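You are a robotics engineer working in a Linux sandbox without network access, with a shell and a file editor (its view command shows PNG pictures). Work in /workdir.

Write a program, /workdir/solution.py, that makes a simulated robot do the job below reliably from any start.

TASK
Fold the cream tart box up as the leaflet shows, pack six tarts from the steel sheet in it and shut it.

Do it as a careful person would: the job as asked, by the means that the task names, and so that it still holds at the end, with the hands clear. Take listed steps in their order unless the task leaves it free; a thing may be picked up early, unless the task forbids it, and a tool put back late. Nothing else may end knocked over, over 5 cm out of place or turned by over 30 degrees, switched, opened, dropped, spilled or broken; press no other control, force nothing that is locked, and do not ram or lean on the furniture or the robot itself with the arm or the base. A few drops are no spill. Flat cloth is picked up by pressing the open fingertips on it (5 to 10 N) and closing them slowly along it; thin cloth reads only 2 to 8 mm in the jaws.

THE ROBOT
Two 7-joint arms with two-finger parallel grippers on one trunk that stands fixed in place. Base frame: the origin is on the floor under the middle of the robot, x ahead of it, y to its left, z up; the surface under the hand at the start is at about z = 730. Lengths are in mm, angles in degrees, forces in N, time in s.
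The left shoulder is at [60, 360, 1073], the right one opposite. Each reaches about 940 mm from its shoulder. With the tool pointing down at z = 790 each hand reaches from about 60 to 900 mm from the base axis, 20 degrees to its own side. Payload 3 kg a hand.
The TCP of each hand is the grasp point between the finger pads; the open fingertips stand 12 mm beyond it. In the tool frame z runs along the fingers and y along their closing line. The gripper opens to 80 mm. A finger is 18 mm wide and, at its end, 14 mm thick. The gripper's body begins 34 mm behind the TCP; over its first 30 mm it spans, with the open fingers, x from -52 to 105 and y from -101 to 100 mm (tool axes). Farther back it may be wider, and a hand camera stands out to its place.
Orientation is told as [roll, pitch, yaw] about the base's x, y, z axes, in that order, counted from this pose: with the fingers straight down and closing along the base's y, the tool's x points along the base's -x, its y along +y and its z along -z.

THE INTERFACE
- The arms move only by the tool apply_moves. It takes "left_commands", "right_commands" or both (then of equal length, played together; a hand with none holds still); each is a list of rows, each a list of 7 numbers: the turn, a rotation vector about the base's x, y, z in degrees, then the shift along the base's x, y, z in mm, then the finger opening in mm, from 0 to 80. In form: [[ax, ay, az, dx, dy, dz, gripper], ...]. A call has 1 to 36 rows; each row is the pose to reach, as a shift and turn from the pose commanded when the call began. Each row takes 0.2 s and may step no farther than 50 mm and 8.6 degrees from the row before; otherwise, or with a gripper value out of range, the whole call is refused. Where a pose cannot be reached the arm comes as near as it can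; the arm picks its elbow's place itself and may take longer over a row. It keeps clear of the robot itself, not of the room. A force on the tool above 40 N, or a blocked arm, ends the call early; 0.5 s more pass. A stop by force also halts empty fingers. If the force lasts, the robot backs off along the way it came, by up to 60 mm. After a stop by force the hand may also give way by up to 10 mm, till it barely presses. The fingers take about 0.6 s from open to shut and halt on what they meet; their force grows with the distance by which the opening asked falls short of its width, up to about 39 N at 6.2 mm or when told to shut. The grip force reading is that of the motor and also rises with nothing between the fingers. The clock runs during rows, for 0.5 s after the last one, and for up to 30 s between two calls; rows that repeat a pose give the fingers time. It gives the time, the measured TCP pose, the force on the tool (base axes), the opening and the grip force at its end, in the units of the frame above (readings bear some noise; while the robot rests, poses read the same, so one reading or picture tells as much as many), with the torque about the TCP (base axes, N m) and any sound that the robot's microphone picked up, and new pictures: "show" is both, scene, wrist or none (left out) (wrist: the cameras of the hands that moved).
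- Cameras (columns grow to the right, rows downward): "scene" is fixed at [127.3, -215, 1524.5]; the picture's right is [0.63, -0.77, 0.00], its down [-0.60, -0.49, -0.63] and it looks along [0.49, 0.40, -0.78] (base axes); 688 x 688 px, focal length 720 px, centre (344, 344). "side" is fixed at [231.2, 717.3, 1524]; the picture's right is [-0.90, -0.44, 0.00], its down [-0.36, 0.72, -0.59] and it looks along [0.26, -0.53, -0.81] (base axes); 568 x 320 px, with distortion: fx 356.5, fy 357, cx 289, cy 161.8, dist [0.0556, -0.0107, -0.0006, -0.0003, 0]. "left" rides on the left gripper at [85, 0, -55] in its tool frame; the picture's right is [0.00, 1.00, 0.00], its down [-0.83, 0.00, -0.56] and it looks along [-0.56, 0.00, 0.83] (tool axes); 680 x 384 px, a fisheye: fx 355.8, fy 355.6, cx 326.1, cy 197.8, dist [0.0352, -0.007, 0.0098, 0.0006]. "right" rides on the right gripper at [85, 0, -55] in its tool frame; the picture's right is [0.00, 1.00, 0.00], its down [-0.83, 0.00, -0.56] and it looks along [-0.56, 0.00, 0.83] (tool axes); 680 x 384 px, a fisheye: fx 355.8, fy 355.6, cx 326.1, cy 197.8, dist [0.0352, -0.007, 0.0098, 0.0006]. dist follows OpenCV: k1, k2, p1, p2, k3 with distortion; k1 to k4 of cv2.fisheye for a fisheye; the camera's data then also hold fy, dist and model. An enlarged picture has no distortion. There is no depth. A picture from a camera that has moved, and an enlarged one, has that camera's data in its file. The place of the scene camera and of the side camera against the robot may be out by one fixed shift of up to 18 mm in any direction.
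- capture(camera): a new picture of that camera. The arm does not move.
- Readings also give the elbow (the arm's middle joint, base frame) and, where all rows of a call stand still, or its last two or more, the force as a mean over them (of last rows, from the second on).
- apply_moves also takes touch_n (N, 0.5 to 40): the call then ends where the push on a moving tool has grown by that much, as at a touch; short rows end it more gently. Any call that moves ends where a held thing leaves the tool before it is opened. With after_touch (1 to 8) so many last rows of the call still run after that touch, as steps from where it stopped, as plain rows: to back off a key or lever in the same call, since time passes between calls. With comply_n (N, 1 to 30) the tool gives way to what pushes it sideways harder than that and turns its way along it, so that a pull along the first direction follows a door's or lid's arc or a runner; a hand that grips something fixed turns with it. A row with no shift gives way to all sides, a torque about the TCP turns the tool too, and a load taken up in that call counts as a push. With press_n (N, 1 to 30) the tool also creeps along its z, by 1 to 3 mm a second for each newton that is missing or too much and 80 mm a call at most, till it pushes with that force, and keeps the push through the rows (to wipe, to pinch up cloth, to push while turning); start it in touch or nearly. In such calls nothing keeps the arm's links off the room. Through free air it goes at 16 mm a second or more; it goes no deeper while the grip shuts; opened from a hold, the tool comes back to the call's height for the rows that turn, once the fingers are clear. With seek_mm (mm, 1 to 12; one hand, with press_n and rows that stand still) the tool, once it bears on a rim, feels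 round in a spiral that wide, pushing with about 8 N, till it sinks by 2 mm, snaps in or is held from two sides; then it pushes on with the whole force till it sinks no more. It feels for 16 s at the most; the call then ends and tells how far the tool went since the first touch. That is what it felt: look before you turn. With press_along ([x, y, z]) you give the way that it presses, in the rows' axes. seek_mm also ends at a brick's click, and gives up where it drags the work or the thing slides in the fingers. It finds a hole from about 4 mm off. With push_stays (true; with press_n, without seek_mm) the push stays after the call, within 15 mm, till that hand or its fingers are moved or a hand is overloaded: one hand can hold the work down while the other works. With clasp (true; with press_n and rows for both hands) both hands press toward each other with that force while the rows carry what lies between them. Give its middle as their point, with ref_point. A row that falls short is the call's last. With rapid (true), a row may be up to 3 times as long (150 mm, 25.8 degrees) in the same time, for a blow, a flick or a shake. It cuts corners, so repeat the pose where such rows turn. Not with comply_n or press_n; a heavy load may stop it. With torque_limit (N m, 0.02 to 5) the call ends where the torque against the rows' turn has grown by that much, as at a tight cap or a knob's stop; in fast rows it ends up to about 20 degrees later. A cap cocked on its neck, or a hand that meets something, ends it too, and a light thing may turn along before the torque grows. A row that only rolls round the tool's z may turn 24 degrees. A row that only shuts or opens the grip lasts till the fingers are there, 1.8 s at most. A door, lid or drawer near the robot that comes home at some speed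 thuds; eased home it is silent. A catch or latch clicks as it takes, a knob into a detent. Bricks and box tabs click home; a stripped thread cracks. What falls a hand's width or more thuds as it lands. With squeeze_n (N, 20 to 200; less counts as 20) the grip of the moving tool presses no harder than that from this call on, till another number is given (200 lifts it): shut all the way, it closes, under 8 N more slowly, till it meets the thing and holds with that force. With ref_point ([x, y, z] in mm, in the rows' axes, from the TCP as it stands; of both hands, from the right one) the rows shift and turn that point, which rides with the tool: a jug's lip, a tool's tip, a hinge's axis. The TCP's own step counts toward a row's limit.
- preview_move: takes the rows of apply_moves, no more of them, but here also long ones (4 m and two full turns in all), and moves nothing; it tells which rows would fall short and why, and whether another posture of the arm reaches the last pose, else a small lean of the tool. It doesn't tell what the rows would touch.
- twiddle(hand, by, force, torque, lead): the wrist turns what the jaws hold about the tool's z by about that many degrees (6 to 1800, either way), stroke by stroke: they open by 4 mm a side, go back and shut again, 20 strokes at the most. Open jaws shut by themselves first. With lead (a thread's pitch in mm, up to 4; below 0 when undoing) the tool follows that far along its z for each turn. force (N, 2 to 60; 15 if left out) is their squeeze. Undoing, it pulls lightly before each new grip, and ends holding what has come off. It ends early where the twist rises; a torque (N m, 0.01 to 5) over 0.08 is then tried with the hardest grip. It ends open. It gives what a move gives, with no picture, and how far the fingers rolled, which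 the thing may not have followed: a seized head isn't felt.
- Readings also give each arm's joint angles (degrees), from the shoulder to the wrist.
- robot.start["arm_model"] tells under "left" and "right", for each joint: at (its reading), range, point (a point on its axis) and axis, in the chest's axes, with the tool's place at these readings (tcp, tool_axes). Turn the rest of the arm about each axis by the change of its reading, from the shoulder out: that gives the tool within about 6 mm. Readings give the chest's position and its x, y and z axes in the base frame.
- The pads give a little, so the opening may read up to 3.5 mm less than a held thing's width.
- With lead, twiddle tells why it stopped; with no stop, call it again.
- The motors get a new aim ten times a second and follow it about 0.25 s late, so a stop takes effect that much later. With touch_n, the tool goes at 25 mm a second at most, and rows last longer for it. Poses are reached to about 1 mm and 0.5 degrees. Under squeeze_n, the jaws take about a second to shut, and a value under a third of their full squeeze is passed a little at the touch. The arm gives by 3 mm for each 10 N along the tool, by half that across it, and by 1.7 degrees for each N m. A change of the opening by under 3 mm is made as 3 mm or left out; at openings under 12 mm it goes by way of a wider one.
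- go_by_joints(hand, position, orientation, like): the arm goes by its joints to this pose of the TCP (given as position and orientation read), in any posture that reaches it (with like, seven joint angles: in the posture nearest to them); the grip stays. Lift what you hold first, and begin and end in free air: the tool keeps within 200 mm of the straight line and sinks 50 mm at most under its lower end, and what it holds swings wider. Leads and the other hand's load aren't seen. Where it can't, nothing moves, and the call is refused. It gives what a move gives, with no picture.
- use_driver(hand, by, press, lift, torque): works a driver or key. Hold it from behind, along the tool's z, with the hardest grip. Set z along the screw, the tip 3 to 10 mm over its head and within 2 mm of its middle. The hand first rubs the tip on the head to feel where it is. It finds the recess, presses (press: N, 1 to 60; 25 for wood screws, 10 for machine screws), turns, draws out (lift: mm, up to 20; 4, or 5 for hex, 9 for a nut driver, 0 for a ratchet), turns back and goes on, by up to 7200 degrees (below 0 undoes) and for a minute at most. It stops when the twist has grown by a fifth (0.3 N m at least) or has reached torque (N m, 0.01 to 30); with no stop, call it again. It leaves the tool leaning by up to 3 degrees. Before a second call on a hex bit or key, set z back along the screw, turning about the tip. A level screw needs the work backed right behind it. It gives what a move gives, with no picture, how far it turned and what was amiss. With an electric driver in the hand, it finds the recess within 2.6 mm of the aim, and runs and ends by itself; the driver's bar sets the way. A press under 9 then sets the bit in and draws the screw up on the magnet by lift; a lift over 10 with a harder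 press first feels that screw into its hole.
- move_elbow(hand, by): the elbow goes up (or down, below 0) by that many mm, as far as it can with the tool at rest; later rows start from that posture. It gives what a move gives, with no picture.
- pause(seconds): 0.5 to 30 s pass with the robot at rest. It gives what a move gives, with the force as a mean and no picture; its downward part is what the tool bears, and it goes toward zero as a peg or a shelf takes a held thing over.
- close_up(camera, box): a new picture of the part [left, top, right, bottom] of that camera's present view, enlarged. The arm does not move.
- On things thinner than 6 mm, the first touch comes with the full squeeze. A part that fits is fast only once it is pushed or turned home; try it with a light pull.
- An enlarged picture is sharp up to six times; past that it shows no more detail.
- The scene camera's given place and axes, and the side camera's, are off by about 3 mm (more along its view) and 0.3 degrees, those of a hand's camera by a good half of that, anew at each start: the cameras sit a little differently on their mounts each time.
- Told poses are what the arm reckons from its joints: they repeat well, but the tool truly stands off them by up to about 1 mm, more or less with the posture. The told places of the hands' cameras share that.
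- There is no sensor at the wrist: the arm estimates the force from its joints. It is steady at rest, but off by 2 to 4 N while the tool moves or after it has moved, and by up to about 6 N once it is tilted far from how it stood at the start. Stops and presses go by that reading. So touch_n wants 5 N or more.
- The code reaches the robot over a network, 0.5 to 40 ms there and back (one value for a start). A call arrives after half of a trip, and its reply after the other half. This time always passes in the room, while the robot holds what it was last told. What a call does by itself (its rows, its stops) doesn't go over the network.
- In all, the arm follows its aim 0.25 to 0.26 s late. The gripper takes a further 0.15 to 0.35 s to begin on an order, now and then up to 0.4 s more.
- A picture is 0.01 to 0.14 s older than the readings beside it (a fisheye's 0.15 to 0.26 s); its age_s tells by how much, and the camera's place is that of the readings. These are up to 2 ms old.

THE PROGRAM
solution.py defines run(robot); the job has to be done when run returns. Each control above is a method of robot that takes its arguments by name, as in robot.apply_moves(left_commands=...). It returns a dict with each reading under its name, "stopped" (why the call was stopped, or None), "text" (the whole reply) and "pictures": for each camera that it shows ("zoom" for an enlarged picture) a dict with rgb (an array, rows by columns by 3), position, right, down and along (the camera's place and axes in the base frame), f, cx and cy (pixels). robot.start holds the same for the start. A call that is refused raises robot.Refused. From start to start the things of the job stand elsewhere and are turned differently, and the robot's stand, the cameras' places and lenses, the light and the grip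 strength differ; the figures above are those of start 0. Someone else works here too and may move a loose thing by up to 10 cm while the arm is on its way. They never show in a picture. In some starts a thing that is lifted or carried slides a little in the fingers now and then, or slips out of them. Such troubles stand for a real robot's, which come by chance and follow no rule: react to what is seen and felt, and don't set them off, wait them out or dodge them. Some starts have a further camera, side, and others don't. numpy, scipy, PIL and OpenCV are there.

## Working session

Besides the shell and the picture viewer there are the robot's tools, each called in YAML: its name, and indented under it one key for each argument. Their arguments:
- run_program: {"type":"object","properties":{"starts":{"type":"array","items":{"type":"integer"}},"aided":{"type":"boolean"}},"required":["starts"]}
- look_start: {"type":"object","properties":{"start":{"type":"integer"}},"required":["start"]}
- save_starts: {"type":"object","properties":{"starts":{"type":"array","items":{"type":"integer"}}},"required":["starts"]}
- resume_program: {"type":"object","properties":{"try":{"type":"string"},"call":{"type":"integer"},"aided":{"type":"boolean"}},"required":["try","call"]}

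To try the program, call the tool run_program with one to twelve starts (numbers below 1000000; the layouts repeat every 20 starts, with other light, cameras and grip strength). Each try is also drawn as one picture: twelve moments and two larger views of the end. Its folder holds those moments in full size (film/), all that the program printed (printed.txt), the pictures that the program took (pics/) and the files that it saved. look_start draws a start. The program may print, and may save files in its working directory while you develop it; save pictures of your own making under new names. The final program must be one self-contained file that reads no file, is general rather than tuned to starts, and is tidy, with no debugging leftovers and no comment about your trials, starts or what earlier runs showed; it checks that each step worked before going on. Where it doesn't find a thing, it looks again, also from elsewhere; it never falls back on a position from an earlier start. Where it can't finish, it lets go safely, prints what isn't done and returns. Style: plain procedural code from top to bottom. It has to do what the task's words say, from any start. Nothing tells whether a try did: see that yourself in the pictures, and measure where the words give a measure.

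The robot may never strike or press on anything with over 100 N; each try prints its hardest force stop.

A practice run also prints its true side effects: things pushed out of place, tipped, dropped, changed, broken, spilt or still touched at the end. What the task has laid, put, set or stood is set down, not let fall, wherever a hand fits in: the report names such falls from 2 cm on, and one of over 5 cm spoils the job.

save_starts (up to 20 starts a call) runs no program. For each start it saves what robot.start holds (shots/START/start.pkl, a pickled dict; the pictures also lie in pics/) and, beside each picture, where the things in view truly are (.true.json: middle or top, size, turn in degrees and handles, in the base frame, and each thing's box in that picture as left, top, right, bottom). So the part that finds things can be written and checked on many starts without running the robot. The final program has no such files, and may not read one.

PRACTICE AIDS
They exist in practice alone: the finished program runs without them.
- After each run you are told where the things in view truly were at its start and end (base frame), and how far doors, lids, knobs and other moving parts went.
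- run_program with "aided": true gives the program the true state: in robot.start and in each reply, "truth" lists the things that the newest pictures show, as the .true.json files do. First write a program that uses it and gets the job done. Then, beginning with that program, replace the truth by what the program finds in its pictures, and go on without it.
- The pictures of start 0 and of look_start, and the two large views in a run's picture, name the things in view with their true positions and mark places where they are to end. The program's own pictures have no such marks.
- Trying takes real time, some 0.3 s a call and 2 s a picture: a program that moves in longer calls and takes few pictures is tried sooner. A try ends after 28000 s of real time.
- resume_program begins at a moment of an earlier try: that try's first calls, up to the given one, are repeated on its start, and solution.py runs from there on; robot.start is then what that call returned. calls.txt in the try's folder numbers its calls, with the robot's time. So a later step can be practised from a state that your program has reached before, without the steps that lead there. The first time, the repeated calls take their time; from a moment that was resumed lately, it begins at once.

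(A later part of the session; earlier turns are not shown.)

```bash
cd /workdir; ls; wc -l src/*; cat src/a_motion.py
```

```text
__pycache__
cam.py
dev.py
k2.py
k3.py
kin.py
layouts.pkl
lib0.py
lib1.py
lib2.py
lib3.py
lib4.py
lib5.py
mk.sh
off.py
old
pics
runs
shots
show.sh
solution.py
src
src_ctx6
start0
t1.py
t2.py
t3.py
t4.py
t5.py
t6.py
t7.py
  234 src/a_motion.py
  324 src/b_vision.py
  138 src/c_plan.py
  198 src/d_look.py
  187 src/e_fold.py
  138 src/f_pack.py
  100 src/g_run.py
   34 src/t_guard.py
   23 src/t_survey.py
   81 src/z_dev.py
 1457 total
"""Fold the cream tart box as the leaflet shows, pack six tarts in it and shut it.

The hand cameras track a hinged model of the box by its outline against the blue mat. Each crease
is over-bent and held, because card springs back, while the other hand pins the box down.

Box frame: the origin is on the table under the middle of the base, y points to the lid, z up.
A hand pose is (TCP, tool axes as columns, finger opening). Lengths are in mm, angles in degrees.
"""
import cv2
import numpy as np
from scipy.optimize import least_squares
from scipy.sparse import csr_matrix
from scipy.sparse.csgraph import dijkstra
from scipy.spatial.transform import Rotation

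X, Y, Z = np.eye(3)
HANDS = ('left', 'right')
OTHER = {'left': 'right', 'right': 'left'}
SIDE = {'left': 1, 'right': -1}
TOOL_DOWN = np.diag([-1.0, 1.0, -1.0])
TABLE = 730.0
CARD = 2.9
TIP = (0, 0, 12)
TIP_FRONT = (-9, 0, 12)
TIP_BACK = (9, 0, 12)

S = {}


class Trouble(Exception):
    """A step did not go as planned and may be tried again."""


class Unfinished(Exception):
    """The job cannot be finished."""


# ---------------------------------------------------------------- geometry

def unit(v):
    return np.asarray(v, float) / np.linalg.norm(v)


def rot(axis, degrees):
    return cv2.Rodrigues(unit(axis) * np.radians(degrees))[0]


def sin(degrees):
    return np.sin(np.radians(degrees))


def cos(degrees):
    return np.cos(np.radians(degrees))


def wrapped(degrees):
    return (degrees + 180) % 360 - 180


def leaning(camera_side, lean=0):
    """Tool axes with the fingers down, the camera on the given side and the hand leaning to it."""
    side = unit(camera_side)
    z = -side * sin(lean) - Z * cos(lean)
    x = side * cos(lean) - Z * sin(lean)
    return np.stack([x, np.cross(z, x), z], 1)


def to_world(points, box=None):
    box = box or S['box']
    return np.asarray(points, float) @ rot(Z, box['yaw']).T + [box['x'], box['y'], TABLE]


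def to_box(points, box=None):
    box = box or S['box']
    return (np.asarray(points, float) - [box['x'], box['y'], TABLE]) @ rot(Z, box['yaw'])


def at(place, axes, opening, point=TIP):
    """The hand pose that puts a point of the tool on a place."""
    return np.asarray(place, float) - axes @ np.asarray(point, float), axes, opening


def raised(pose, by):
    return pose[0] + Z * by, pose[1], pose[2]


def opened(pose, opening):
    return pose[0], pose[1], opening


def world(pose, box=None):
    """A hand pose of the box frame in the base frame."""
    box = box or S['box']
    return to_world(pose[0], box), rot(Z, box['yaw']) @ pose[1], pose[2]


def above(x, y, height, yaw, opening=80):
    """A pose in the base frame with the fingers down and their tips at a height over the table."""
    return np.array([x, y, TABLE + height + TIP[2]]), rot(Z, yaw) @ TOOL_DOWN, opening


# ---------------------------------------------------------------- moving the arms

def reading(hand, name):
    return np.array(S['reply'][hand + '_' + name], float)


def measured(hand):
    turn = Rotation.from_euler('xyz', reading(hand, 'orientation'), degrees=True).as_matrix()
    return reading(hand, 'position'), turn @ TOOL_DOWN


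def tip_height(hand):
    position, axes = measured(hand)
    return (position + axes @ TIP)[2] - TABLE


def box_force(hand):
    return reading(hand, 'contact_force') @ rot(Z, S['box']['yaw'])


def sync(*hands):
    """Count further rows from where the hands are measured to be."""
    for hand in hands:
        S['aim'][hand] = measured(hand) + (S['aim'][hand][2],)


def rows_through(ways, mm, degrees):
    """Rows in small steps through each hand's poses, with the hands passing their poses together."""
    rows = {hand: [S['aim'][hand]] for hand in ways}
    for index in range(max(len(poses) for poses in ways.values())):
        legs = {hand: (rows[hand][-1], poses[min(index, len(poses) - 1)]) for hand, poses in ways.items()}
        turns = {hand: Rotation.from_matrix(b[1] @ a[1].T).as_rotvec() for hand, (a, b) in legs.items()}
        steps = max(max(np.linalg.norm(b[0] - a[0]) / mm, np.degrees(np.linalg.norm(turns[hand])) / degrees)
                    for hand, (a, b) in legs.items())
        count = max(1, int(np.ceil(steps - 1e-6)))
        for hand, (a, b) in legs.items():
            rows[hand] += [(a[0] + (b[0] - a[0]) * t, Rotation.from_rotvec(turns[hand] * t).as_matrix() @ a[1],
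                            a[2] + (b[2] - a[2]) * t) for t in np.arange(1, count + 1) / count]
    return {hand: poses[1:] for hand, poses in rows.items()}


def move_both(ways, mm=40, degrees=8, **options):
    """Move each given hand through its poses. Raises Trouble where the robot stops or falls short."""
    rows = rows_through(ways, mm, degrees)
    for first in range(0, max(len(poses) for poses in rows.values()), 36):
        commands = {}
        for hand in rows:
            origin, axes, _ = S['aim'][hand]
            commands[hand + '_commands'] = [
                np.r_[Rotation.from_matrix(a @ axes.T).as_rotvec(degrees=True), p - origin, np.clip(g, 0, 80)].tolist()
                for p, a, g in rows[hand][first:first + 36]]
            S['aim'][hand] = rows[hand][first:first + 36][-1]
        reply = S['reply'] = S['robot'].apply_moves(**commands, **options)
        short = any(np.linalg.norm(measured(hand)[0] - S['aim'][hand][0]) > 20 for hand in rows)
        if reply['stopped'] or short:
            sync(*HANDS)
            raise Trouble(reply['stopped'] or 'a hand fell short of its aim')


def move(hand, poses, **options):
    move_both({hand: poses}, **options)


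def work(hand, poses, **options):
    """Move a hand through poses of the box frame."""
    move(hand, [world(pose) for pose in poses], **options)


def pause(seconds):
    S['reply'] = S['robot'].pause(seconds=seconds)


def bearing_of(hand, position):
    x, y, _ = position - S['shoulder'][hand]
    return np.degrees(np.arctan2(y, x))


def yaw_of(hand, pose):
    """The hand's turn about the vertical, counted within the range of its wrist."""
    middle = bearing_of(hand, pose[0]) - 45 * SIDE[hand]
    return middle + wrapped(np.degrees(np.arctan2(-pose[1][1, 0], -pose[1][0, 0])) - middle)


def arm_points(hand, joints):
    """The TCP and the tool axes at these joint angles."""
    model = S['arms'][hand]
    points = np.array(list(model['point']) + [model['tcp']], float)
    axes = np.array(model['axis'], float)
    tool = np.array(model['tool_axes'], float).T
    for i in range(7):
        turn = rot(axes[i], joints[i] - model['at'][i])
        points[i + 1:] = (points[i + 1:] - points[i]) @ turn.T + points[i]
        axes[i + 1:] = axes[i + 1:] @ turn.T
        tool = turn @ tool
    return points[7] + S['chest'], tool


def right_posture(hand):
    """Bring the elbow back upright if it has drifted, so that the arms can work close together."""
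    if abs(reading(hand, 'joint angles')[2]) < 8:
        return
    position, axes, opening = S['aim'][hand]
    low, high = np.array(S['arms'][hand]['range'], float).T
    bearing = bearing_of(hand, position)
    guess = [-SIDE[hand] * bearing, 25, 0, 120, 0, 40, SIDE[hand] * (yaw_of(hand, S['aim'][hand]) - bearing)]

    def misfit(joints):
        tcp, tool = arm_points(hand, joints)
        return np.r_[tcp - position, 300 * Rotation.from_matrix(tool @ axes.T).as_rotvec(), joints[2]]

    joints = least_squares(misfit, np.clip(guess, low + 1, high - 1), bounds=(low, high), xtol=1e-4).x
    orientation = Rotation.from_matrix(axes @ TOOL_DOWN).as_euler('xyz', degrees=True)
    try:
        S['reply'] = S['robot'].go_by_joints(hand=hand, position=position.tolist(),
                                             orientation=orientation.tolist(), like=joints.tolist())
    except S['robot'].Refused:
        return
    sync(hand)


def route(hand, goal, height):
    """Up to a height, across with the wrist turning inside its range, and down to the goal."""
    start = S['aim'][hand]
    up, down = (raised(pose, max(0, TABLE + height + TIP[2] - pose[0][2])) for pose in (start, goal))
    first, last = yaw_of(hand, start), yaw_of(hand, goal)
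    across = [(up[0] + (down[0] - up[0]) * t, rot(Z, first + (last - first) * t) @ TOOL_DOWN, goal[2]) for t in (1 / 3, 2 / 3)]
    return [up, *across, down, goal, goal, goal]


def go(goals, height=90):
    """Bring hands to their goals through free air, with the fingertips at least this high on the way."""
    move_both({hand: route(hand, goal, height) for hand, goal in goals.items()})
    sync(*goals)
```

```bash
cd /workdir; cat src/c_plan.py src/d_look.py
```

```text
# ---------------------------------------------------------------- where there is room to work

HAND_BODY = np.array([(x, y, -34) for x in (-32, 32) for y in (-101, 0, 101)]
                     + [(105, -18, -40), (105, 18, -40), (-52, 0, -40)], float)
WRIST = np.array([0, 0, -207.0])
STAND_FRONT, STAND_TOP = 165.0, 740.0
ORIGIN = {'x': 0.0, 'y': 0.0, 'yaw': 0.0}


def leaflet_distance(points):
    x, y, yaw = S['leaflet']
    dx, dy, height = points[..., 0] - x, points[..., 1] - y, points[..., 2] - TABLE
    depth, across = dx * cos(yaw) + dy * sin(yaw), dy * cos(yaw) - dx * sin(yaw)
    return np.maximum(np.maximum(height * sin(20) - depth * cos(20), abs(across) - 210), height - 265)


def sheet_distance(points):
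    (x, y), (length, width), yaw = S['sheet']
    dx, dy = points[..., 0] - x, points[..., 1] - y
    along, across = dx * cos(yaw) + dy * sin(yaw), dy * cos(yaw) - dx * sin(yaw)
    return np.maximum(np.maximum(abs(along) - length / 2, abs(across) - width / 2) - 46, (points[..., 2] - TABLE - S['sheet top']) * 3)


def clearance(points):
    """How far sets of points keep from the leaflet, the sheet with its tarts and the wall."""
    return np.minimum(np.minimum(leaflet_distance(points), sheet_distance(points)), S['wall'] - points[..., 1]).min(-1)


def placed(points, places):
    """Points of the box frame in the base frame, for each of many places (x, y, yaw) of the box."""
    points = np.asarray(points, np.float32)
    x, y, yaw = np.asarray(places, np.float32).T[..., None]
    c, s = cos(yaw), sin(yaw)
    return np.stack(np.broadcast_arrays(x + points[:, 0] * c - points[:, 1] * s,
                                        y + points[:, 0] * s + points[:, 1] * c, points[:, 2] + TABLE), -1)


def box_margin(places):
    """Room around the box as it is folded now, with its base well on the table."""
    corners = np.vstack(list(panel_corners({**S['box'], **ORIGIN}).values()))
    hull = cv2.convexHull(corners[:, :2].astype(np.float32))[:, 0]
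    rim = np.vstack([np.linspace(a, b, int(np.linalg.norm(b - a) / 60) + 1, endpoint=False)
                     for a, b in zip(hull, np.roll(hull, -1, 0))])
    points = placed(np.c_[rim, np.zeros(len(rim))], places)
    on_table = placed([(0, 0, 0), (0, 70, 0)], places)[..., 0].min(1) - S['edge'] - 35
    return np.min([clearance(points), points[..., 0].min(1) - STAND_FRONT, on_table], 0)


def arm_of(hand, pose, places):
    """Where the wrist is seen from above, how far out from the shoulder, and in which direction."""
    wrist = placed([pose[0] + pose[1] @ WRIST], places)[:, 0, :2]
    arm = wrist - S['shoulder'][hand][:2]
    reach = np.hypot(*arm.T)
    return wrist, reach, arm / reach[:, None]


def hand_margin(hand, pose, places):
    """Room and reach for a hand at a pose of the box frame."""
    tcp, axes, opening = pose
    fingers = [(0, side * (opening / 2 + 14), TIP[2]) for side in (-1, 1)]
    points = placed(tcp + np.vstack([fingers, HAND_BODY]) @ axes.T, places)
    _, reach, direction = arm_of(hand, pose, places)
    twist = np.degrees(np.arctan2(-axes[1, 0], -axes[0, 0]) - np.arctan2(direction[:, 1], direction[:, 0]))
    margins = [clearance(points), np.maximum(points[..., 0] - STAND_FRONT, 3 * (points[..., 2] - STAND_TOP - 10)).min(1) - 20,
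               790 - reach, reach - 275, 145 - abs(wrapped(twist + np.asarray(places)[:, 2] + 45 * SIDE[hand]))]
    if (tcp + axes @ TIP)[2] < 5:
        margins.append(points[:, :2, 0].min(1) - S['edge'])
    return np.min(margins, 0)


def arms_margin(left_pose, right_pose, places):
    """How well each wrist keeps away from the end of the other forearm."""
    left, _, left_way = arm_of('left', left_pose, places)
    right, _, right_way = arm_of('right', right_pose, places)
    apart = np.minimum(np.hypot(*(left - 88 * left_way - right).T), np.hypot(*(right - 88 * right_way - left).T))
    return np.hypot(apart, (left_pose[0][2] - right_pose[0][2]) / 2) - 180


def work_margin(stances, places):
    """The least room that the box and the hands have at each place. A stance gives a pose for one or both hands."""
    margins = [box_margin(places)]
    for stance in stances:
        margins += [hand_margin(hand, pose, places) for hand, pose in stance.items()]
        if len(stance) == 2:
            margins.append(arms_margin(stance['left'], stance['right'], places))
    return np.min(margins, 0)


def box_place():
    return np.array([S['box'][name] for name in PLACE])


def lattice(low, high, steps):
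    return np.stack(np.meshgrid(*[np.arange(a, b + 1, s) for a, b, s in zip(low, high, steps)], indexing='ij'), -1)


def best_place(stances, later, yaws):
    """A near place with room for the stances, if possible also for the later ones, and how much room that is."""
    places = lattice((S['edge'] + 40, -40, yaws[0]), (S['edge'] + 400, 400, yaws[1]), (15, 15, 5)).reshape(-1, 3)
    for _ in range(2):
        margins = work_margin(stances, places)
        near_best = margins > min(margins.max(), 20) - 20
        places, margins = places[near_best], margins[near_best]
        worth = (np.minimum(margins, 20) + 0.5 * np.clip(work_margin(later, places), -20, 25)
                 - 0.015 * np.linalg.norm((places - box_place()) * [1, 1, 3], axis=1))
        place, margin = places[worth.argmax()], margins[worth.argmax()]
        places = place + lattice((-15, -15, -4), (15, 15, 4), (3, 3, 1)).reshape(-1, 3)
    return place, margin


def plan_path(goal, stances):
    """Closely spaced places from the box's own to the goal, along the way that has the most room."""
    start, steps = box_place(), np.array([10, 10, 4.0])
    low = np.minimum(start, goal) - [110, 110, 12]
    places = lattice(low, np.maximum(start, goal) + [110, 110, 12], steps)
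    index = np.arange(places[..., 0].size).reshape(places.shape[:3])
    places = places.reshape(-1, 3)
    cost = 1 + (np.maximum(0, 22 - work_margin(stances, places)) / 6) ** 2
    sources, targets, weights = [], [], []
    for step in list(np.ndindex(3, 3, 3))[:13]:
        step = np.array(step) - 1
        a = index[tuple(slice(max(0, -d), n - max(0, d)) for d, n in zip(step, index.shape))].ravel()
        b = index[tuple(slice(max(0, d), n - max(0, -d)) for d, n in zip(step, index.shape))].ravel()
        sources.append(a)
        targets.append(b)
        weights.append(np.linalg.norm(step) * (cost[a] + cost[b]))
    graph = csr_matrix((np.concatenate(weights), (np.concatenate(sources), np.concatenate(targets))), (len(places),) * 2)
    first, last = (index[tuple(np.round((p - low) / steps).astype(int))] for p in (start, goal))
    toward_goal = dijkstra(graph, directed=False, indices=last, return_predecessors=True)[1]
    nodes = [first]
    while nodes[-1] != last:
        nodes.append(toward_goal[nodes[-1]])
    path = np.vstack([start, places[nodes[1:-1]], goal])
    for _ in range(3):
        path[1:-1] = (path[:-2] + 2 * path[1:-1] + path[2:]) / 4
    return path


# ---------------------------------------------------------------- keeping track of the box

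PARKED = {'left': above(370, 490, 290, -90), 'right': above(420, -170, 290, 90)}


def let_go():
    """Free both hands from whatever they touch and lift them clear."""
    for _ in range(3):
        ways = {}
        for hand in HANDS:
            position, axes, opening = S['aim'][hand]
            loose = position, axes, max(opening, 28) if S['reply'][hand + '_finger_gap'] > 1.5 else opening
            rise = max(0, 100 - tip_height(hand))
            ways[hand] = [loose] * 4 + [raised(loose, rise / 5), raised(loose, rise)]
        try:
            return move_both(ways, mm=15)
        except Trouble as trouble:
            print('On letting go:', trouble)


def lift_to(goals):
    """Bring hands to goals high over the table, one by one where they are in each other's way."""
    try:
        go(goals, 200)
    except Trouble:
        let_go()
        for hand in sorted(HANDS, key=tip_height, reverse=True):
            go({hand: PARKED[hand]}, 280)
        go(goals, 280)
    for hand in goals:
        right_posture(hand)


def overview():
    """A picture of the box from each hand, high on either side of it."""
    corners = np.vstack(list(panel_corners(S['box']).values()))
    x, y, _ = (corners.min(0) + corners.max(0)) / 2
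    x, y = np.clip(x, 380, 560), np.clip(y, 0, 340)
    lift_to({'left': above(x, y + 135, 280, -90), 'right': above(x, y - 135, 280, 90)})
    return [snap(hand) for hand in HANDS]


def distance_moved(a, b):
    return np.linalg.norm((to_world([(0, -100, 0), (0, 200, 0)], a) - to_world([(0, -100, 0), (0, 200, 0)], b)), axis=1).max()


def locate(choices=({},), hinges=()):
    """Look where the box is and which of several sets of hinge angles it has. Gives how far it has moved."""
    before = S['box']
    box = {**before, **choices[0]}
    for attempt in range(4):
        views = overview()
        if attempt:
            span = 24 if attempt == 1 else 60
            box = search(views, box, box['yaw'] + np.arange(-span, span + 1, 4))
        box = fit(views, box)[0]
        box, agreeing, spread = fit(views, scan_hinges(views, box, choices), hinges, (10, 6, 4, 3))
        if agreeing > 60 and spread < 1.5 and contradiction(views, box) < 0.15:
            S['box'] = box
            return distance_moved(before, box)
        if attempt:
            S['box'] = box
    raise Unfinished('the box cannot be made out')


def hover(stance, height=200):
    """Bring hands to poses just over the box and make sure that it is still where it was seen."""
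    go({hand: world(pose) for hand, pose in stance.items()}, height)
    views = [snap(hand) for hand in HANDS]
    box = fit(views, S['box'])[0]
    if distance_moved(box, S['box']) > 5 or contradiction(views, box) > 0.35:
        raise Trouble('the box has moved')


def gather_tarts(views):
    """The tarts that the views show, each from the camera that is most nearly over it."""
    sightings = [(np.linalg.norm(tart - view['position'][:2]), tuple(tart)) for view in views for tart in find_tarts(view, 22.5)]
    tarts = []
    for distance, tart in sorted(sightings):
        if distance < 420 and all(np.linalg.norm(other - tart) > 30 for other in tarts):
            tarts.append(np.array(tart))
    return tarts


def survey():
    """Find the flat blank, the tarts and the bounds of the table, and calibrate the hand cameras on the blank."""
    views = [view_of(hand, S['robot'].start['pictures'][hand]) for hand in HANDS if hand in S['robot'].start['pictures']]
    for x, apart in ((480, 0), (400, -70), (540, 50)):
        lift_to({'left': above(x, 420 + apart, 290, -90), 'right': above(x, -150 - apart, 290, 90)})
        fresh = [snap(hand) for hand in HANDS]
        S['box'] = fit(fresh, search(fresh, ORIGIN, np.arange(-180, 180, 5)))[0]
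        if contradiction(fresh, S['box']) < 0.3:
            break
    else:
        raise Unfinished('the blank is not to be seen')
    for _ in range(3):
        blank = overview()
        x, y, _ = to_world((0, 60, 0))
        x = np.clip(x - 70, 370, 480)
        lift_to({'left': above(x, min(y + 130, 480), 280, -10), 'right': above(x, y - 150, 280, 20)})
        blank += [snap(hand) for hand in HANDS]
        box = calibrate(blank, fit(blank, S['box'])[0])
        if contradiction(blank, box) < 0.1:
            break
        S['mount'] = {hand: np.zeros(7) for hand in HANDS}
        S['box'] = fit(blank[2:], search(blank[2:], box, box['yaw'] + np.arange(-40, 41, 4)))[0]
    S['box'] = box
    views += fresh + blank
    for x, y in ((420, -100), (560, -100), (480, 150)):
        if len(gather_tarts(views)) >= 6:
            break
        lift_to({'left': PARKED['left'], 'right': above(x, y, 280, 90)})
        views.append(snap('right'))
    tarts = gather_tarts(views)
    if len(tarts) < 4:
        raise Unfinished('the tarts are not to be seen')
    S['sheet'] = cv2.minAreaRect(np.float32(tarts))
    S['sheet top'] = 26
    read_table(views)


# ---------------------------------------------------------------- moving the box

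def on_card(x, y, camera_side):
    return at((x, y, CARD), leaning(camera_side), 0)


def on_side(hand, z=16, opening=36, y=20):
    """Astride the side wall that is nearer to the hand."""
    return at((92 * SIDE[hand], y, z), leaning(Y * SIDE[hand]), opening)


SLIDE_GRIPS = [{'left': on_card(*left, left_side), 'right': on_card(*right, right_side)}
               for left, right in (((118, 100), (-118, -103)), ((118, 100), (-20, -150)), ((20, 200), (20, -150)),
                                   ((40, 100), (-118, -103)), ((-20, 100), (-20, -150)))
               for left_side in (X, Y) for right_side in (-X, -Y)]


def along_path(pose, path):
    return [world(pose, dict(zip(PLACE, place))) for place in path]


def slide(goal):
    """Slide the flat blank to a place under the shut fingers of both hands."""
    line = np.linspace(box_place(), goal, 6)
    grip = max(SLIDE_GRIPS, key=lambda g: min(work_margin([g], line).min(), 15))
    path = plan_path(goal, [grip])
    hover({hand: raised(pose, 70) for hand, pose in grip.items()})
    move_both({hand: [world(raised(pose, 4))] for hand, pose in grip.items()}, mm=15)
    move_both({hand: [world(raised(pose, -2.5))] for hand, pose in grip.items()}, mm=1.8)
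    move_both({hand: along_path(raised(pose, -2.5), path) for hand, pose in grip.items()}, mm=12, degrees=2.2)
    S['box'] = {**S['box'], **dict(zip(PLACE, goal))}
    move_both({hand: [world(raised(pose, z)) for z in (4, 12, 80)] for hand, pose in grip.items()})


def pinch_side(hand, y=20):
    work(hand, [on_side(hand, y=y)], mm=15)
    work(hand, [on_side(hand, opening=0, y=y)] * 5, squeeze_n=25)
    if S['reply'][hand + '_finger_gap'] < 0.8:
        raise Trouble('the side wall is not between the fingers')


def release_side(hand, y=20):
    work(hand, [on_side(hand, opening=0, y=y)] + [on_side(hand, y=y)] * 4 + [on_side(hand, 90, y=y)], mm=20)


def carry(goal, hands):
    """Take the box by a side wall and lead it over the table to a place."""
    line = np.linspace(box_place(), goal, 6)
    hand = max(hands, key=lambda h: hand_margin(h, on_side(h), line).min())
    path = plan_path(goal, [{hand: on_side(hand)}])
    lift_to({OTHER[hand]: PARKED[OTHER[hand]]})
    hover({hand: on_side(hand, 75)})
    pinch_side(hand)
    move(hand, along_path(on_side(hand, 17.5, 0), path), mm=12, degrees=4)
    S['box'] = {**S['box'], **dict(zip(PLACE, goal))}
    release_side(hand)


def make_room(stances, later, yaws):
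    """Move the box, if need be, to where the hands have room for their stances."""
    for attempt in range(5):
        goal, best = best_place(stances, later, yaws)
        room = work_margin(stances, [box_place()])[0]
        if room >= min(best - 5, 4) - 2 * attempt and yaws[0] - 6 < S['box']['yaw'] < yaws[1] + 6:
            return
        upright = [hand for hand in HANDS if S['box'].get(hand + ' side', 0) > 60]
        try:
            if upright:
                carry(goal, upright)
            else:
                slide(goal)
        except Trouble as trouble:
            print('On moving the box:', trouble)
            let_go()
        locate()
```

```bash
cd /workdir; cat src/e_fold.py src/f_pack.py src/g_run.py
```

```text
# ---------------------------------------------------------------- folding

def press_down(hand, pin):
    """Pin the card to the table with about 24 N."""
    work(hand, [raised(pin, 3)], mm=15)
    idle = reading(hand, 'contact_force')[2]
    work(hand, [raised(pin, -7)], mm=2.1)
    force = max(reading(hand, 'contact_force')[2] - idle, 8)
    work(hand, [raised(pin, -np.clip(7 * 24 / force, 7, 14))], mm=2.1)


def lift_off(hand, pin):
    work(hand, [raised(pin, 4)], mm=4)
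    work(hand, [raised(pin, 80)], mm=20)


def skim_height(hand, pose, gap):
    """Feel for the table under a pose of height 0. Gives the aim at which the fingertips clear it by a gap."""
    work(hand, [raised(pose, 2.5)], mm=15)
    work(hand, [raised(pose, -2.2)], mm=0.7)
    z = tip_height(hand) + gap
    work(hand, [raised(pose, z)] * 3)
    return 2 * z - tip_height(hand)


def flap(name, hand, crease, out, length, opening, top, hold, pin):
    """A flap that one hand bends to an angle and holds there for some seconds, while the other pins the card."""
    return {'name': name, 'hand': hand, 'crease': np.array([*crease, 0.0]), 'out': out, 'length': length,
            'opening': opening, 'top': top, 'hold': hold, 'pin': pin}


def pin_at(x, y, camera_side, lean=0):
    return at((x, y, CARD), leaning(camera_side, lean), 80, TIP_BACK if lean else TIP)


SIDES = [flap(hand + ' side', hand, (91.5 * s, 25 * s), X * s, 45, 60, 139, 20, pin_at(-62 * s, -40 * s, -X * s))
         for hand, s in (('right', -1), ('left', 1))]
WINGS = [flap(hand + ' wing', hand, (86.6 * s, 205), X * s, 37, 36, 155, 12, pin_at(-58 * s, 205, -X * s))
         for hand, s in (('left', 1), ('right', -1))]
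TUCK = flap('tuck', 'left', (0, 264.5), Y, 36.5, 60, 116, 12, pin_at(0, 145, -Y, 8))
BACK = flap('back wall', 'left', (0, 76.5), Y, 188, 60, 90, 8, on_side('right', 12, 0, -25))


def by_flap(part, distance, z, lean=0):
    """The inner edges of the fingertips at a distance out from a flap's crease and at a height."""
    return at(part['crease'] + part['out'] * distance + Z * z, leaning(part['out'], lean), part['opening'], TIP_FRONT)


def under_flap(part, angle, overlap=9):
    """The fingers behind the edge of a flap that stands at an angle."""
    lean = min(15, 178 - angle)
    slope, length = max(angle, 90 - lean), part['length']
    if angle < 90:
        overlap = min(overlap, (length * sin(angle) - 2 - 18 * sin(lean)) / sin(slope))
    return by_flap(part, length * cos(angle) + CARD / 2 * sin(angle) - overlap * cos(slope),
                   length * sin(angle) + CARD / 2 * (1 - cos(angle)) - overlap * sin(slope), lean)


def flap_stances(part):
    poses = [by_flap(part, part['length'] + 5, 0), by_flap(part, part['length'] + 5, 7, 15),
             under_flap(part, 90), under_flap(part, part['top'])]
    return [{part['hand']: pose, OTHER[part['hand']]: part['pin']} for pose in poses]


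def fold_flap(part):
    """Push on the flap's edge and lift it by friction, get under it, bend it well over and hold it."""
    hand, pinning, length = part['hand'], OTHER[part['hand']], part['length']
    hover({hand: by_flap(part, length + 5, 75), pinning: raised(part['pin'], 72)})
    press_down(pinning, part['pin'])
    z = skim_height(hand, by_flap(part, length + 5, 0), 0.7)
    pushed = length - 9
    work(hand, [by_flap(part, length + 3, z), by_flap(part, pushed, z)], mm=2.2)
    work(hand, [by_flap(part, pushed, z + rise, lean) for rise, lean in ((0.8, 2), (1.9, 6), (3.2, 10), (4.6, 14), (6.3, 15))]
         + [by_flap(part, pushed * cos(angle), pushed * sin(angle), 15) for angle in range(19, 48, 4)])
    work(hand, [by_flap(part, length * cos(angle) - 3, length * sin(angle) - 9, 15) for angle in (35, 28, 21)]
         + [by_flap(part, length + 5, 7, 15)], mm=4)
    work(hand, [under_flap(part, angle) for angle in np.r_[14:61:4, np.linspace(67, part['top'], 13)]])
    pause(part['hold'])
    work(hand, [under_flap(part, angle) for angle in np.linspace(part['top'] - 10, 70, 8)]
         + [by_flap(part, 22, 45, 8), by_flap(part, 26, 75)])
    lift_off(pinning, part['pin'])


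def ear(side, end, hand, pin):
    return {'name': f'{side} {end} ear', 'hand': hand, 'x': SIDE[side], 'y': 1 if end == 'back' else -1, 'pin': pin}


EARS = [ear('right', 'back', 'right', pin_at(72, 195, X, 14)), ear('left', 'back', 'left', pin_at(-64, -107, -X)),
        ear('right', 'front', 'right', pin_at(64, 170, X)), ear('left', 'front', 'right', pin_at(64, 170, X))]


def behind_ear(part, angle, z=14):
    """The shut fingers behind an ear that is turned in by an angle."""
    sx, sy = part['x'], part['y']
    along, normal = np.array([-sx * sin(angle), sy * cos(angle), 0]), np.array([sx * cos(angle), sy * sin(angle), 0])
    hinge = np.array([sx * np.interp(angle, [60, 120], [93.5, 98.5]), sy * 73.5, z])
    if angle <= 90:
        lever, edge = np.interp(angle, [-25, -10, 60, 90], [32, 44, 44, 48]), 9 * sx
    else:
        lever, edge = np.interp(angle, [90, 120], [30, 40]), -9 * sx
    axes = leaning(-X, -sx * np.interp(angle, [50, 90], [20, 0]))
    return at(hinge + along * lever + normal * CARD / 2 + Y * sy * 14, axes, 0, (edge, 0, TIP[2]))


def ear_stances(part):
    return [{part['hand']: behind_ear(part, angle), OTHER[part['hand']]: part['pin']} for angle in (-15, 10, 50, 90, 135)]


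def fold_ear(part):
    hand, pinning = part['hand'], OTHER[part['hand']]
    hover({hand: behind_ear(part, -25, 80), pinning: raised(part['pin'], 72)})
    press_down(pinning, part['pin'])
    work(hand, [behind_ear(part, -25)], mm=15)
    work(hand, [behind_ear(part, angle) for angle in np.r_[-10:135:10, 135]])
    pause(8)
    work(hand, [behind_ear(part, angle) for angle in np.r_[120:55:-15, 55]] + [behind_ear(part, 55, 75)])
    lift_off(pinning, part['pin'])


FRONT_PIN = pin_at(55, 92, X)
FRONT_CREASE, FRONT_EDGE = -76.5, -170.2


def by_front(x, y, z, lean=0, opening=38):
    """The outer face of the finger that is nearer to the box, at its tip."""
    return at((x, y, z), rot(X, lean) @ leaning(-X), opening, (0, opening / 2 + 14, TIP[2]))


def front_stances():
    poses = [by_front(-18, FRONT_EDGE - 8, 0, 0, 0), by_front(-68, FRONT_EDGE - 14, 5.5), by_front(-68, -38, 10)]
    return [{'left': FRONT_PIN, 'right': pose} for pose in poses]


def roll_front():
    """Raise the front wall, roll the inner wall over the ears and pinch it till its tabs sit in the slots."""
    hover({'right': by_front(-18, FRONT_EDGE - 4, 80, 0, 0), 'left': raised(FRONT_PIN, 75)})
    press_down('left', FRONT_PIN)
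    z = skim_height('right', by_front(-18, FRONT_EDGE - 4, 0, 0, 0), 0.6)
    work('right', [by_front(-18, FRONT_EDGE + push, z, 0, 0) for push in (-2, 6)], mm=2.2)
    work('right', [by_front(-18, FRONT_CREASE - np.sqrt(87.8 ** 2 - h ** 2), z + h, min(10, 1.8 * h), 0)
                   for h in (0.7, 2, 3.5, 5.5, 8, 11, 14, 18, 22, 26, 30, 35, 40, 45, 50)])
    work('right', [by_front(-18, FRONT_CREASE - np.sqrt(93.8 ** 2 - h ** 2), h - 9, 10, 0) for h in (45, 35, 25)]
         + [by_front(-18, FRONT_EDGE - 8, 6, 10, 0)], mm=8)
    outside = by_front(-68, FRONT_EDGE - 14, 5.5)
    work('right', [opened(outside, 0)] + [outside] * 3, mm=15)
    work('right', [by_front(-68, FRONT_CREASE - 96.5 * cos(a) - CARD / 2 * sin(a) + 1.5, max(5.5, 96.5 * sin(a) - 9.5),
                            np.interp(a, [10, 30], [0, 10])) for a in np.r_[6:51:4, 55:91:5]])
    work('right', [by_front(-68, FRONT_CREASE + 40 * sin(a) - CARD / 2 * cos(a), 46.7 + 40 * cos(a) + CARD / 2 * sin(a), 10)
                   for a in np.arange(7.5, 76, 7.5)]
         + [by_front(-68, -38, h, np.interp(h, [15, 37], [0, 10])) for h in range(53, 22, -4)]
         + [by_front(-68, -39, h, np.interp(h, [15, 37], [0, 10])) for h in (20, 15, 10)])
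    pinch = at((-68, -73, 10), leaning(-X), 0)
    for opening in (28, 18, 12, 0):
        work('right', [opened(pinch, opening)] * 3, squeeze_n=25)
    work('right', [pinch] * 5, squeeze_n=200)
    pulled = at((-68, -78, 10), leaning(-X), 0)
    work('right', [pulled, raised(pulled, 7)], mm=1.5)
    thickness = S['reply']['right_finger_gap']
    work('right', [raised(pinch, 7), pinch], mm=1.5)
    work('right', [opened(pinch, 30)] * 4 + [raised(opened(pinch, 30), 70)], mm=15)
    lift_off('left', FRONT_PIN)
    return thickness


def back_stances():
    poses = [by_flap(BACK, 215, 0), by_flap(BACK, 203, 12, 15), under_flap(BACK, 90, 15)]
    return [{'left': pose, 'right': BACK['pin']} for pose in poses]


def raise_back():
    """Lift the lid at its far end and swing it up with the back wall, while the other hand holds a side."""
    hover({'left': by_flap(BACK, 215, 75), 'right': on_side('right', 80, y=-25)})
    pinch_side('right', -25)
    work('right', [BACK['pin']], mm=1.5)
    z = skim_height('left', by_flap(BACK, 215, 0), 1.2)
    work('left', [by_flap(BACK, 194, z)], mm=6)
    work('left', [by_flap(BACK, 185.4, z)], mm=2.2)
    work('left', [by_flap(BACK, 185.4 * cos(angle), z + 185.4 * sin(angle), min(15, 2 * angle))
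                  for angle in np.r_[0.4, 1, 2, 3, 4, 6, 8, 10:41:3]])
    work('left', [by_flap(BACK, 185.4 * cos(angle), z + 185.4 * sin(angle), 15) for angle in (35, 30, 25, 20, 15, 10, 6)]
         + [by_flap(BACK, 203, 12, 15)])
    work('left', [under_flap(BACK, angle, 15) for angle in np.r_[8:65:4, 66:91:4]])
    pause(BACK['hold'])
    work('left', [under_flap(BACK, angle, 15) for angle in range(84, 35, -6)] + [by_flap(BACK, 205, 95, 15), by_flap(BACK, 205, 215, 15)])
    release_side('right', -25)


# ---------------------------------------------------------------- packing

TART_SPOTS = [(-49, 27, -45), (0, 27, 45), (49, 27, 45), (-49, -23, 45), (0, -23, 45), (49, -23, 45)]
TART_GRIP = 37.5


def over_spot(spot, z, opening=TART_GRIP):
    return at((spot[0], spot[1], z), rot(Z, spot[2]) @ leaning(-Y), opening)


def pack_stances():
    return [{'right': over_spot(spot, 7)} for spot in TART_SPOTS[::2] + TART_SPOTS[-1:]]


def in_box(tart):
    x, y, _ = to_box([*tart, TABLE])
    return abs(x) < 90 and abs(y) < 76


def look_at_tarts():
    """The tarts in the box and those outside it."""
    x, y = S['sheet'][0]
    bx, by, _ = to_world((0, 0, 0))
    lift_to({'left': above(np.clip(bx, 380, 560), np.clip(by + 100, y + 270, 480), 280, -90), 'right': above(x, y - 70, 250, 90)})
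    tarts = gather_tarts([snap(hand) for hand in HANDS])
    return [tart for tart in tarts if in_box(tart)], [tart for tart in tarts if not in_box(tart)]


def pick_yaw(tart, wanted):
    """The hand's turn nearest to the wanted one that keeps it clear of the leaflet."""
    def worth(yaw):
        tcp, axes, _ = above(*tart, 8, yaw)
        return min(leaflet_distance(tcp + HAND_BODY @ axes.T).min(), 20) - 0.05 * abs(yaw - wanted)

    return max(np.arange(0, 151, 7.5), key=worth)


def pick_tart(tart, yaw):
    """Look at a tart from close by, then close the fingers on it in small steps so that it keeps no dent."""
    for _ in range(4):
        go({'right': above(*tart, 45, yaw, 54)}, 70)
        seen = find_tarts(snap('right'), 22.5)
        nearest = min(seen, key=lambda t: np.linalg.norm(t - tart), default=None)
        if nearest is None or in_box(nearest):
            raise Trouble('the tart is not where it was seen')
        off, tart = np.linalg.norm(nearest - tart), nearest
        if off < 7:
            break
    else:
        raise Trouble('the tart keeps moving')
    move('right', [above(*tart, 32, yaw, 54), above(*tart, 8, yaw, 54)], mm=8)
    for opening in TART_GRIP + 3.3 * np.arange(3, -1, -1):
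        move('right', [above(*tart, 8, yaw, opening)] * 2)
    move('right', [above(*tart, z, yaw, TART_GRIP) for z in (11, 15, 24, 34)])


def pack_tart(tart, spot):
    yaw = pick_yaw(tart, yaw_of('right', world(over_spot(spot, 7))))
    pick_tart(tart, yaw)
    ahead = world(at((np.clip(to_box([*tart, TABLE])[0], -60, 60), -125, 36), over_spot(spot, 7)[1], TART_GRIP))
    move('right', [ahead, raised(ahead, 22)], mm=25)
    work('right', [over_spot(spot, 58), over_spot(spot, 58)], mm=25)
    work('right', [over_spot(spot, 13)], mm=12)
    work('right', [over_spot(spot, 7)], mm=2)
    work('right', [over_spot(spot, 7, 45)] * 4 + [over_spot(spot, 75, 45)], mm=15)


def pack():
    for _ in range(12):
        inside, outside = look_at_tarts()
        if len(inside) >= 6:
            S['sheet top'] = 10
            return
        free = [spot for spot in TART_SPOTS
                if all(np.linalg.norm(to_box([*tart, TABLE])[:2] - spot[:2]) > 30 for tart in inside)]
        if outside and free:
            lift_to({'left': PARKED['left']})
            try:
                pack_tart(max(outside, key=lambda tart: tart[1]), free[0])
            except Trouble as trouble:
                print('On packing:', trouble)
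                let_go()
    raise Unfinished('not all six tarts are packed')


# ---------------------------------------------------------------- shutting

def under_lid(angle, overlap):
    """The fingers behind the lid's far end while it swings up, with the back wall lagging behind it."""
    wall, slope = np.interp(angle, [44, 98, 130], [33, 70, 90]), max(angle, 75)
    y = 76.5 + 45 * cos(wall) + 143 * cos(angle) + CARD / 2 * sin(angle) - overlap * cos(slope)
    z = 45 * sin(wall) + 143 * sin(angle) + CARD / 2 * (1 - cos(angle)) - overlap * sin(slope)
    return at((0, y, z), leaning(Y, 15), 60, TIP_FRONT)


def on_lid(ajar, lever, lean=15, deeper=0):
    """The fingertips on top of the lid, at a distance from its crease, while it is ajar by an angle."""
    y, z = 78.7 - lever * cos(ajar) + CARD / 2 * sin(ajar), 46.4 + lever * sin(ajar) + CARD / 2 * cos(ajar)
    return at((0, y, z - deeper), leaning(Y, lean), 60, TIP_FRONT)


def on_front(y, z):
    return at((0, y, z), leaning(-Y, 35), 60)


def by_tuck(y, z, lean=20):
    return at((0, y, z), leaning(-Y, lean), 60, TIP_FRONT)


def shut_stances():
    return [{'left': under_lid(28, 14), 'right': on_front(-78, 43)}, {'left': on_lid(12, 55, 2), 'right': by_tuck(-58, 59)},
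            {'right': at((0, -170, 110), leaning(-Y), 60)}]


def shut_lid():
    """Swing the lid over, guide its tuck in behind the front wall and press it home."""
    start = under_lid(28, 14)
    hover({'left': raised(start, 130), 'right': on_front(-78, 75)}, 220)
    work('right', [on_front(-78, 56)], mm=10)
    work('right', [on_front(-78, 43)], mm=1.5)
    work('left', [start], mm=25)
    work('left', [under_lid(angle, np.interp(angle, [70, 100], [14, 20])) for angle in np.r_[32:101:4, 105:126:5]])
    work('left', [on_lid(ajar, np.interp(ajar, [38, 52], [55, 118])) for ajar in range(52, 37, -1)])
    work('right', [on_front(-90, 54), by_tuck(-105, 72, 25)], mm=8)
    work('left', [on_lid(ajar, 55, np.interp(ajar, [22, 38], [12, 15])) for ajar in range(36, 21, -2)])
    work('right', [by_tuck(-88, 73)], mm=8)
    work('right', [by_tuck(-55, 73)], mm=3)
    angles = range(21, 11, -1)
    move_both({'left': [world(on_lid(ajar, 55, ajar - 10, 1)) for ajar in angles],
               'right': [world(by_tuck(np.interp(ajar, [12, 21], [-58, -55]), np.interp(ajar, [12, 21], [59, 72]))) for ajar in angles]})
    work('right', [by_tuck(-80, 62)], mm=4)
    work('right', [at((0, -170, 110), leaning(-Y), 60)], mm=20)
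    work('left', [on_lid(ajar, 55, min(2, ajar), 3) for ajar in (10, 8, 6, 4, 2, 0)] + [on_lid(0, 55, 0, 4)])
    pause(10)
    work('left', [on_lid(0, 55, 0, -10)], mm=2)
    work('left', [on_lid(0, 55, 0, -100)], mm=20)


# ---------------------------------------------------------------- the job

WALL_YAWS, WING_YAWS, LID_YAWS = (15, 65), (60, 100), (-10, 15)
LOCKED_FRONT = {'front wall': 89, 'wall top': 78, 'inner wall': 101, 'left side': 88.5, 'right side': 88.5}


def attempt(action, *arguments):
    """Run one step; where it meets trouble, free the hands. Tells whether it ran through."""
    try:
        action(*arguments)
        return True
    except Trouble as trouble:
        print('Trouble:', trouble)
        let_go()
        return False


def do_flap(part, least, later, yaws):
    name = part['name']
    for _ in range(5):
        make_room(flap_stances(part), later, yaws)
        attempt(fold_flap, part)
        locate([{name: angle} for angle in (least + 10, least + 20, least, least - 12, 40, 25, 10, 0)], [name])
        if S['box'][name] >= least:
            return
    raise Unfinished(f'the {name} does not stay up')


def do_ear(part, later):
    name = part['name']
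    for _ in range(5):
        make_room(ear_stances(part), later, WALL_YAWS)
        through = attempt(fold_ear, part)
        moved = locate([{name: angle} for angle in (82, 40, 20, 0)])
        if through and moved < 8 and S['box'][name] > 60:
            return
    raise Unfinished(f'the {name} is not folded in')


def do_front():
    loose = [{'front wall': a, 'wall top': b, 'inner wall': c}
             for a, b, c in ((70, 60, 60), (55, 45, 45), (50, 0, 0), (35, 0, 0), (20, 0, 0), (10, 0, 0), (0, 0, 0))]
    for _ in range(5):
        make_room(front_stances(), [], WALL_YAWS)
        through = attempt(roll_front)
        locate([LOCKED_FRONT] + loose)
        if through and S['box']['front wall'] == LOCKED_FRONT['front wall']:
            return
    raise Unfinished('the front wall is not locked')


def do_back(later):
    for _ in range(5):
        make_room(back_stances(), later, LID_YAWS)
        attempt(raise_back)
        locate([{'back wall': angle, 'lid': 4} for angle in (35, 42, 50, 28, 20, 10, 0)], ['back wall', 'lid'])
        if S['box']['back wall'] + S['box']['lid'] > 30:
            return
    raise Unfinished('the back wall does not stay up')


def do_lid():
    for _ in range(1):
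        make_room(shut_stances(), [], LID_YAWS)
        attempt(shut_lid)
        locate([{'back wall': a, 'lid': b} for a, b in ((88, 92), (80, 70), (70, 50), (60, 30), (50, 10), (35, 4))], ['back wall', 'lid'])
        if S['box']['back wall'] + S['box']['lid'] > 170:
            return
    raise Unfinished('the lid is not shut')


def steps():
    walls = [flap_stances(part) for part in SIDES] + [ear_stances(part) for part in EARS] + [front_stances()]
    lid = back_stances() + pack_stances() + shut_stances()
    return ([(survey,)]
            + [(do_flap, part, 70, sum(walls[i + 1:], []), WALL_YAWS) for i, part in enumerate(SIDES)]
            + [(do_ear, part, sum(walls[i + 3:], [])) for i, part in enumerate(EARS)]
            + [(do_front,)]
            + [(do_flap, part, 78, flap_stances(WINGS[1]), WING_YAWS) for part in WINGS]
            + [(do_flap, TUCK, 54, lid, LID_YAWS), (do_back, lid), (pack,), (do_lid,)])


def begin(robot):
    S.update(robot=robot, reply=robot.start, arms=robot.start['arm_model'], chest=np.array(robot.start['chest position']),
             mat={}, mount={hand: np.zeros(7) for hand in HANDS})
    S['shoulder'] = {hand: S['chest'] + S['arms'][hand]['point'][0] for hand in HANDS}
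    S['aim'] = {hand: measured(hand) + (80,) for hand in HANDS}


def run(robot):
    begin(robot)
    try:
        for action, *arguments in steps():
            action(*arguments)
        print('The box is folded, packed and shut.')
    except (Trouble, Unfinished) as reason:
        let_go()
        print('Not done:', reason)
```

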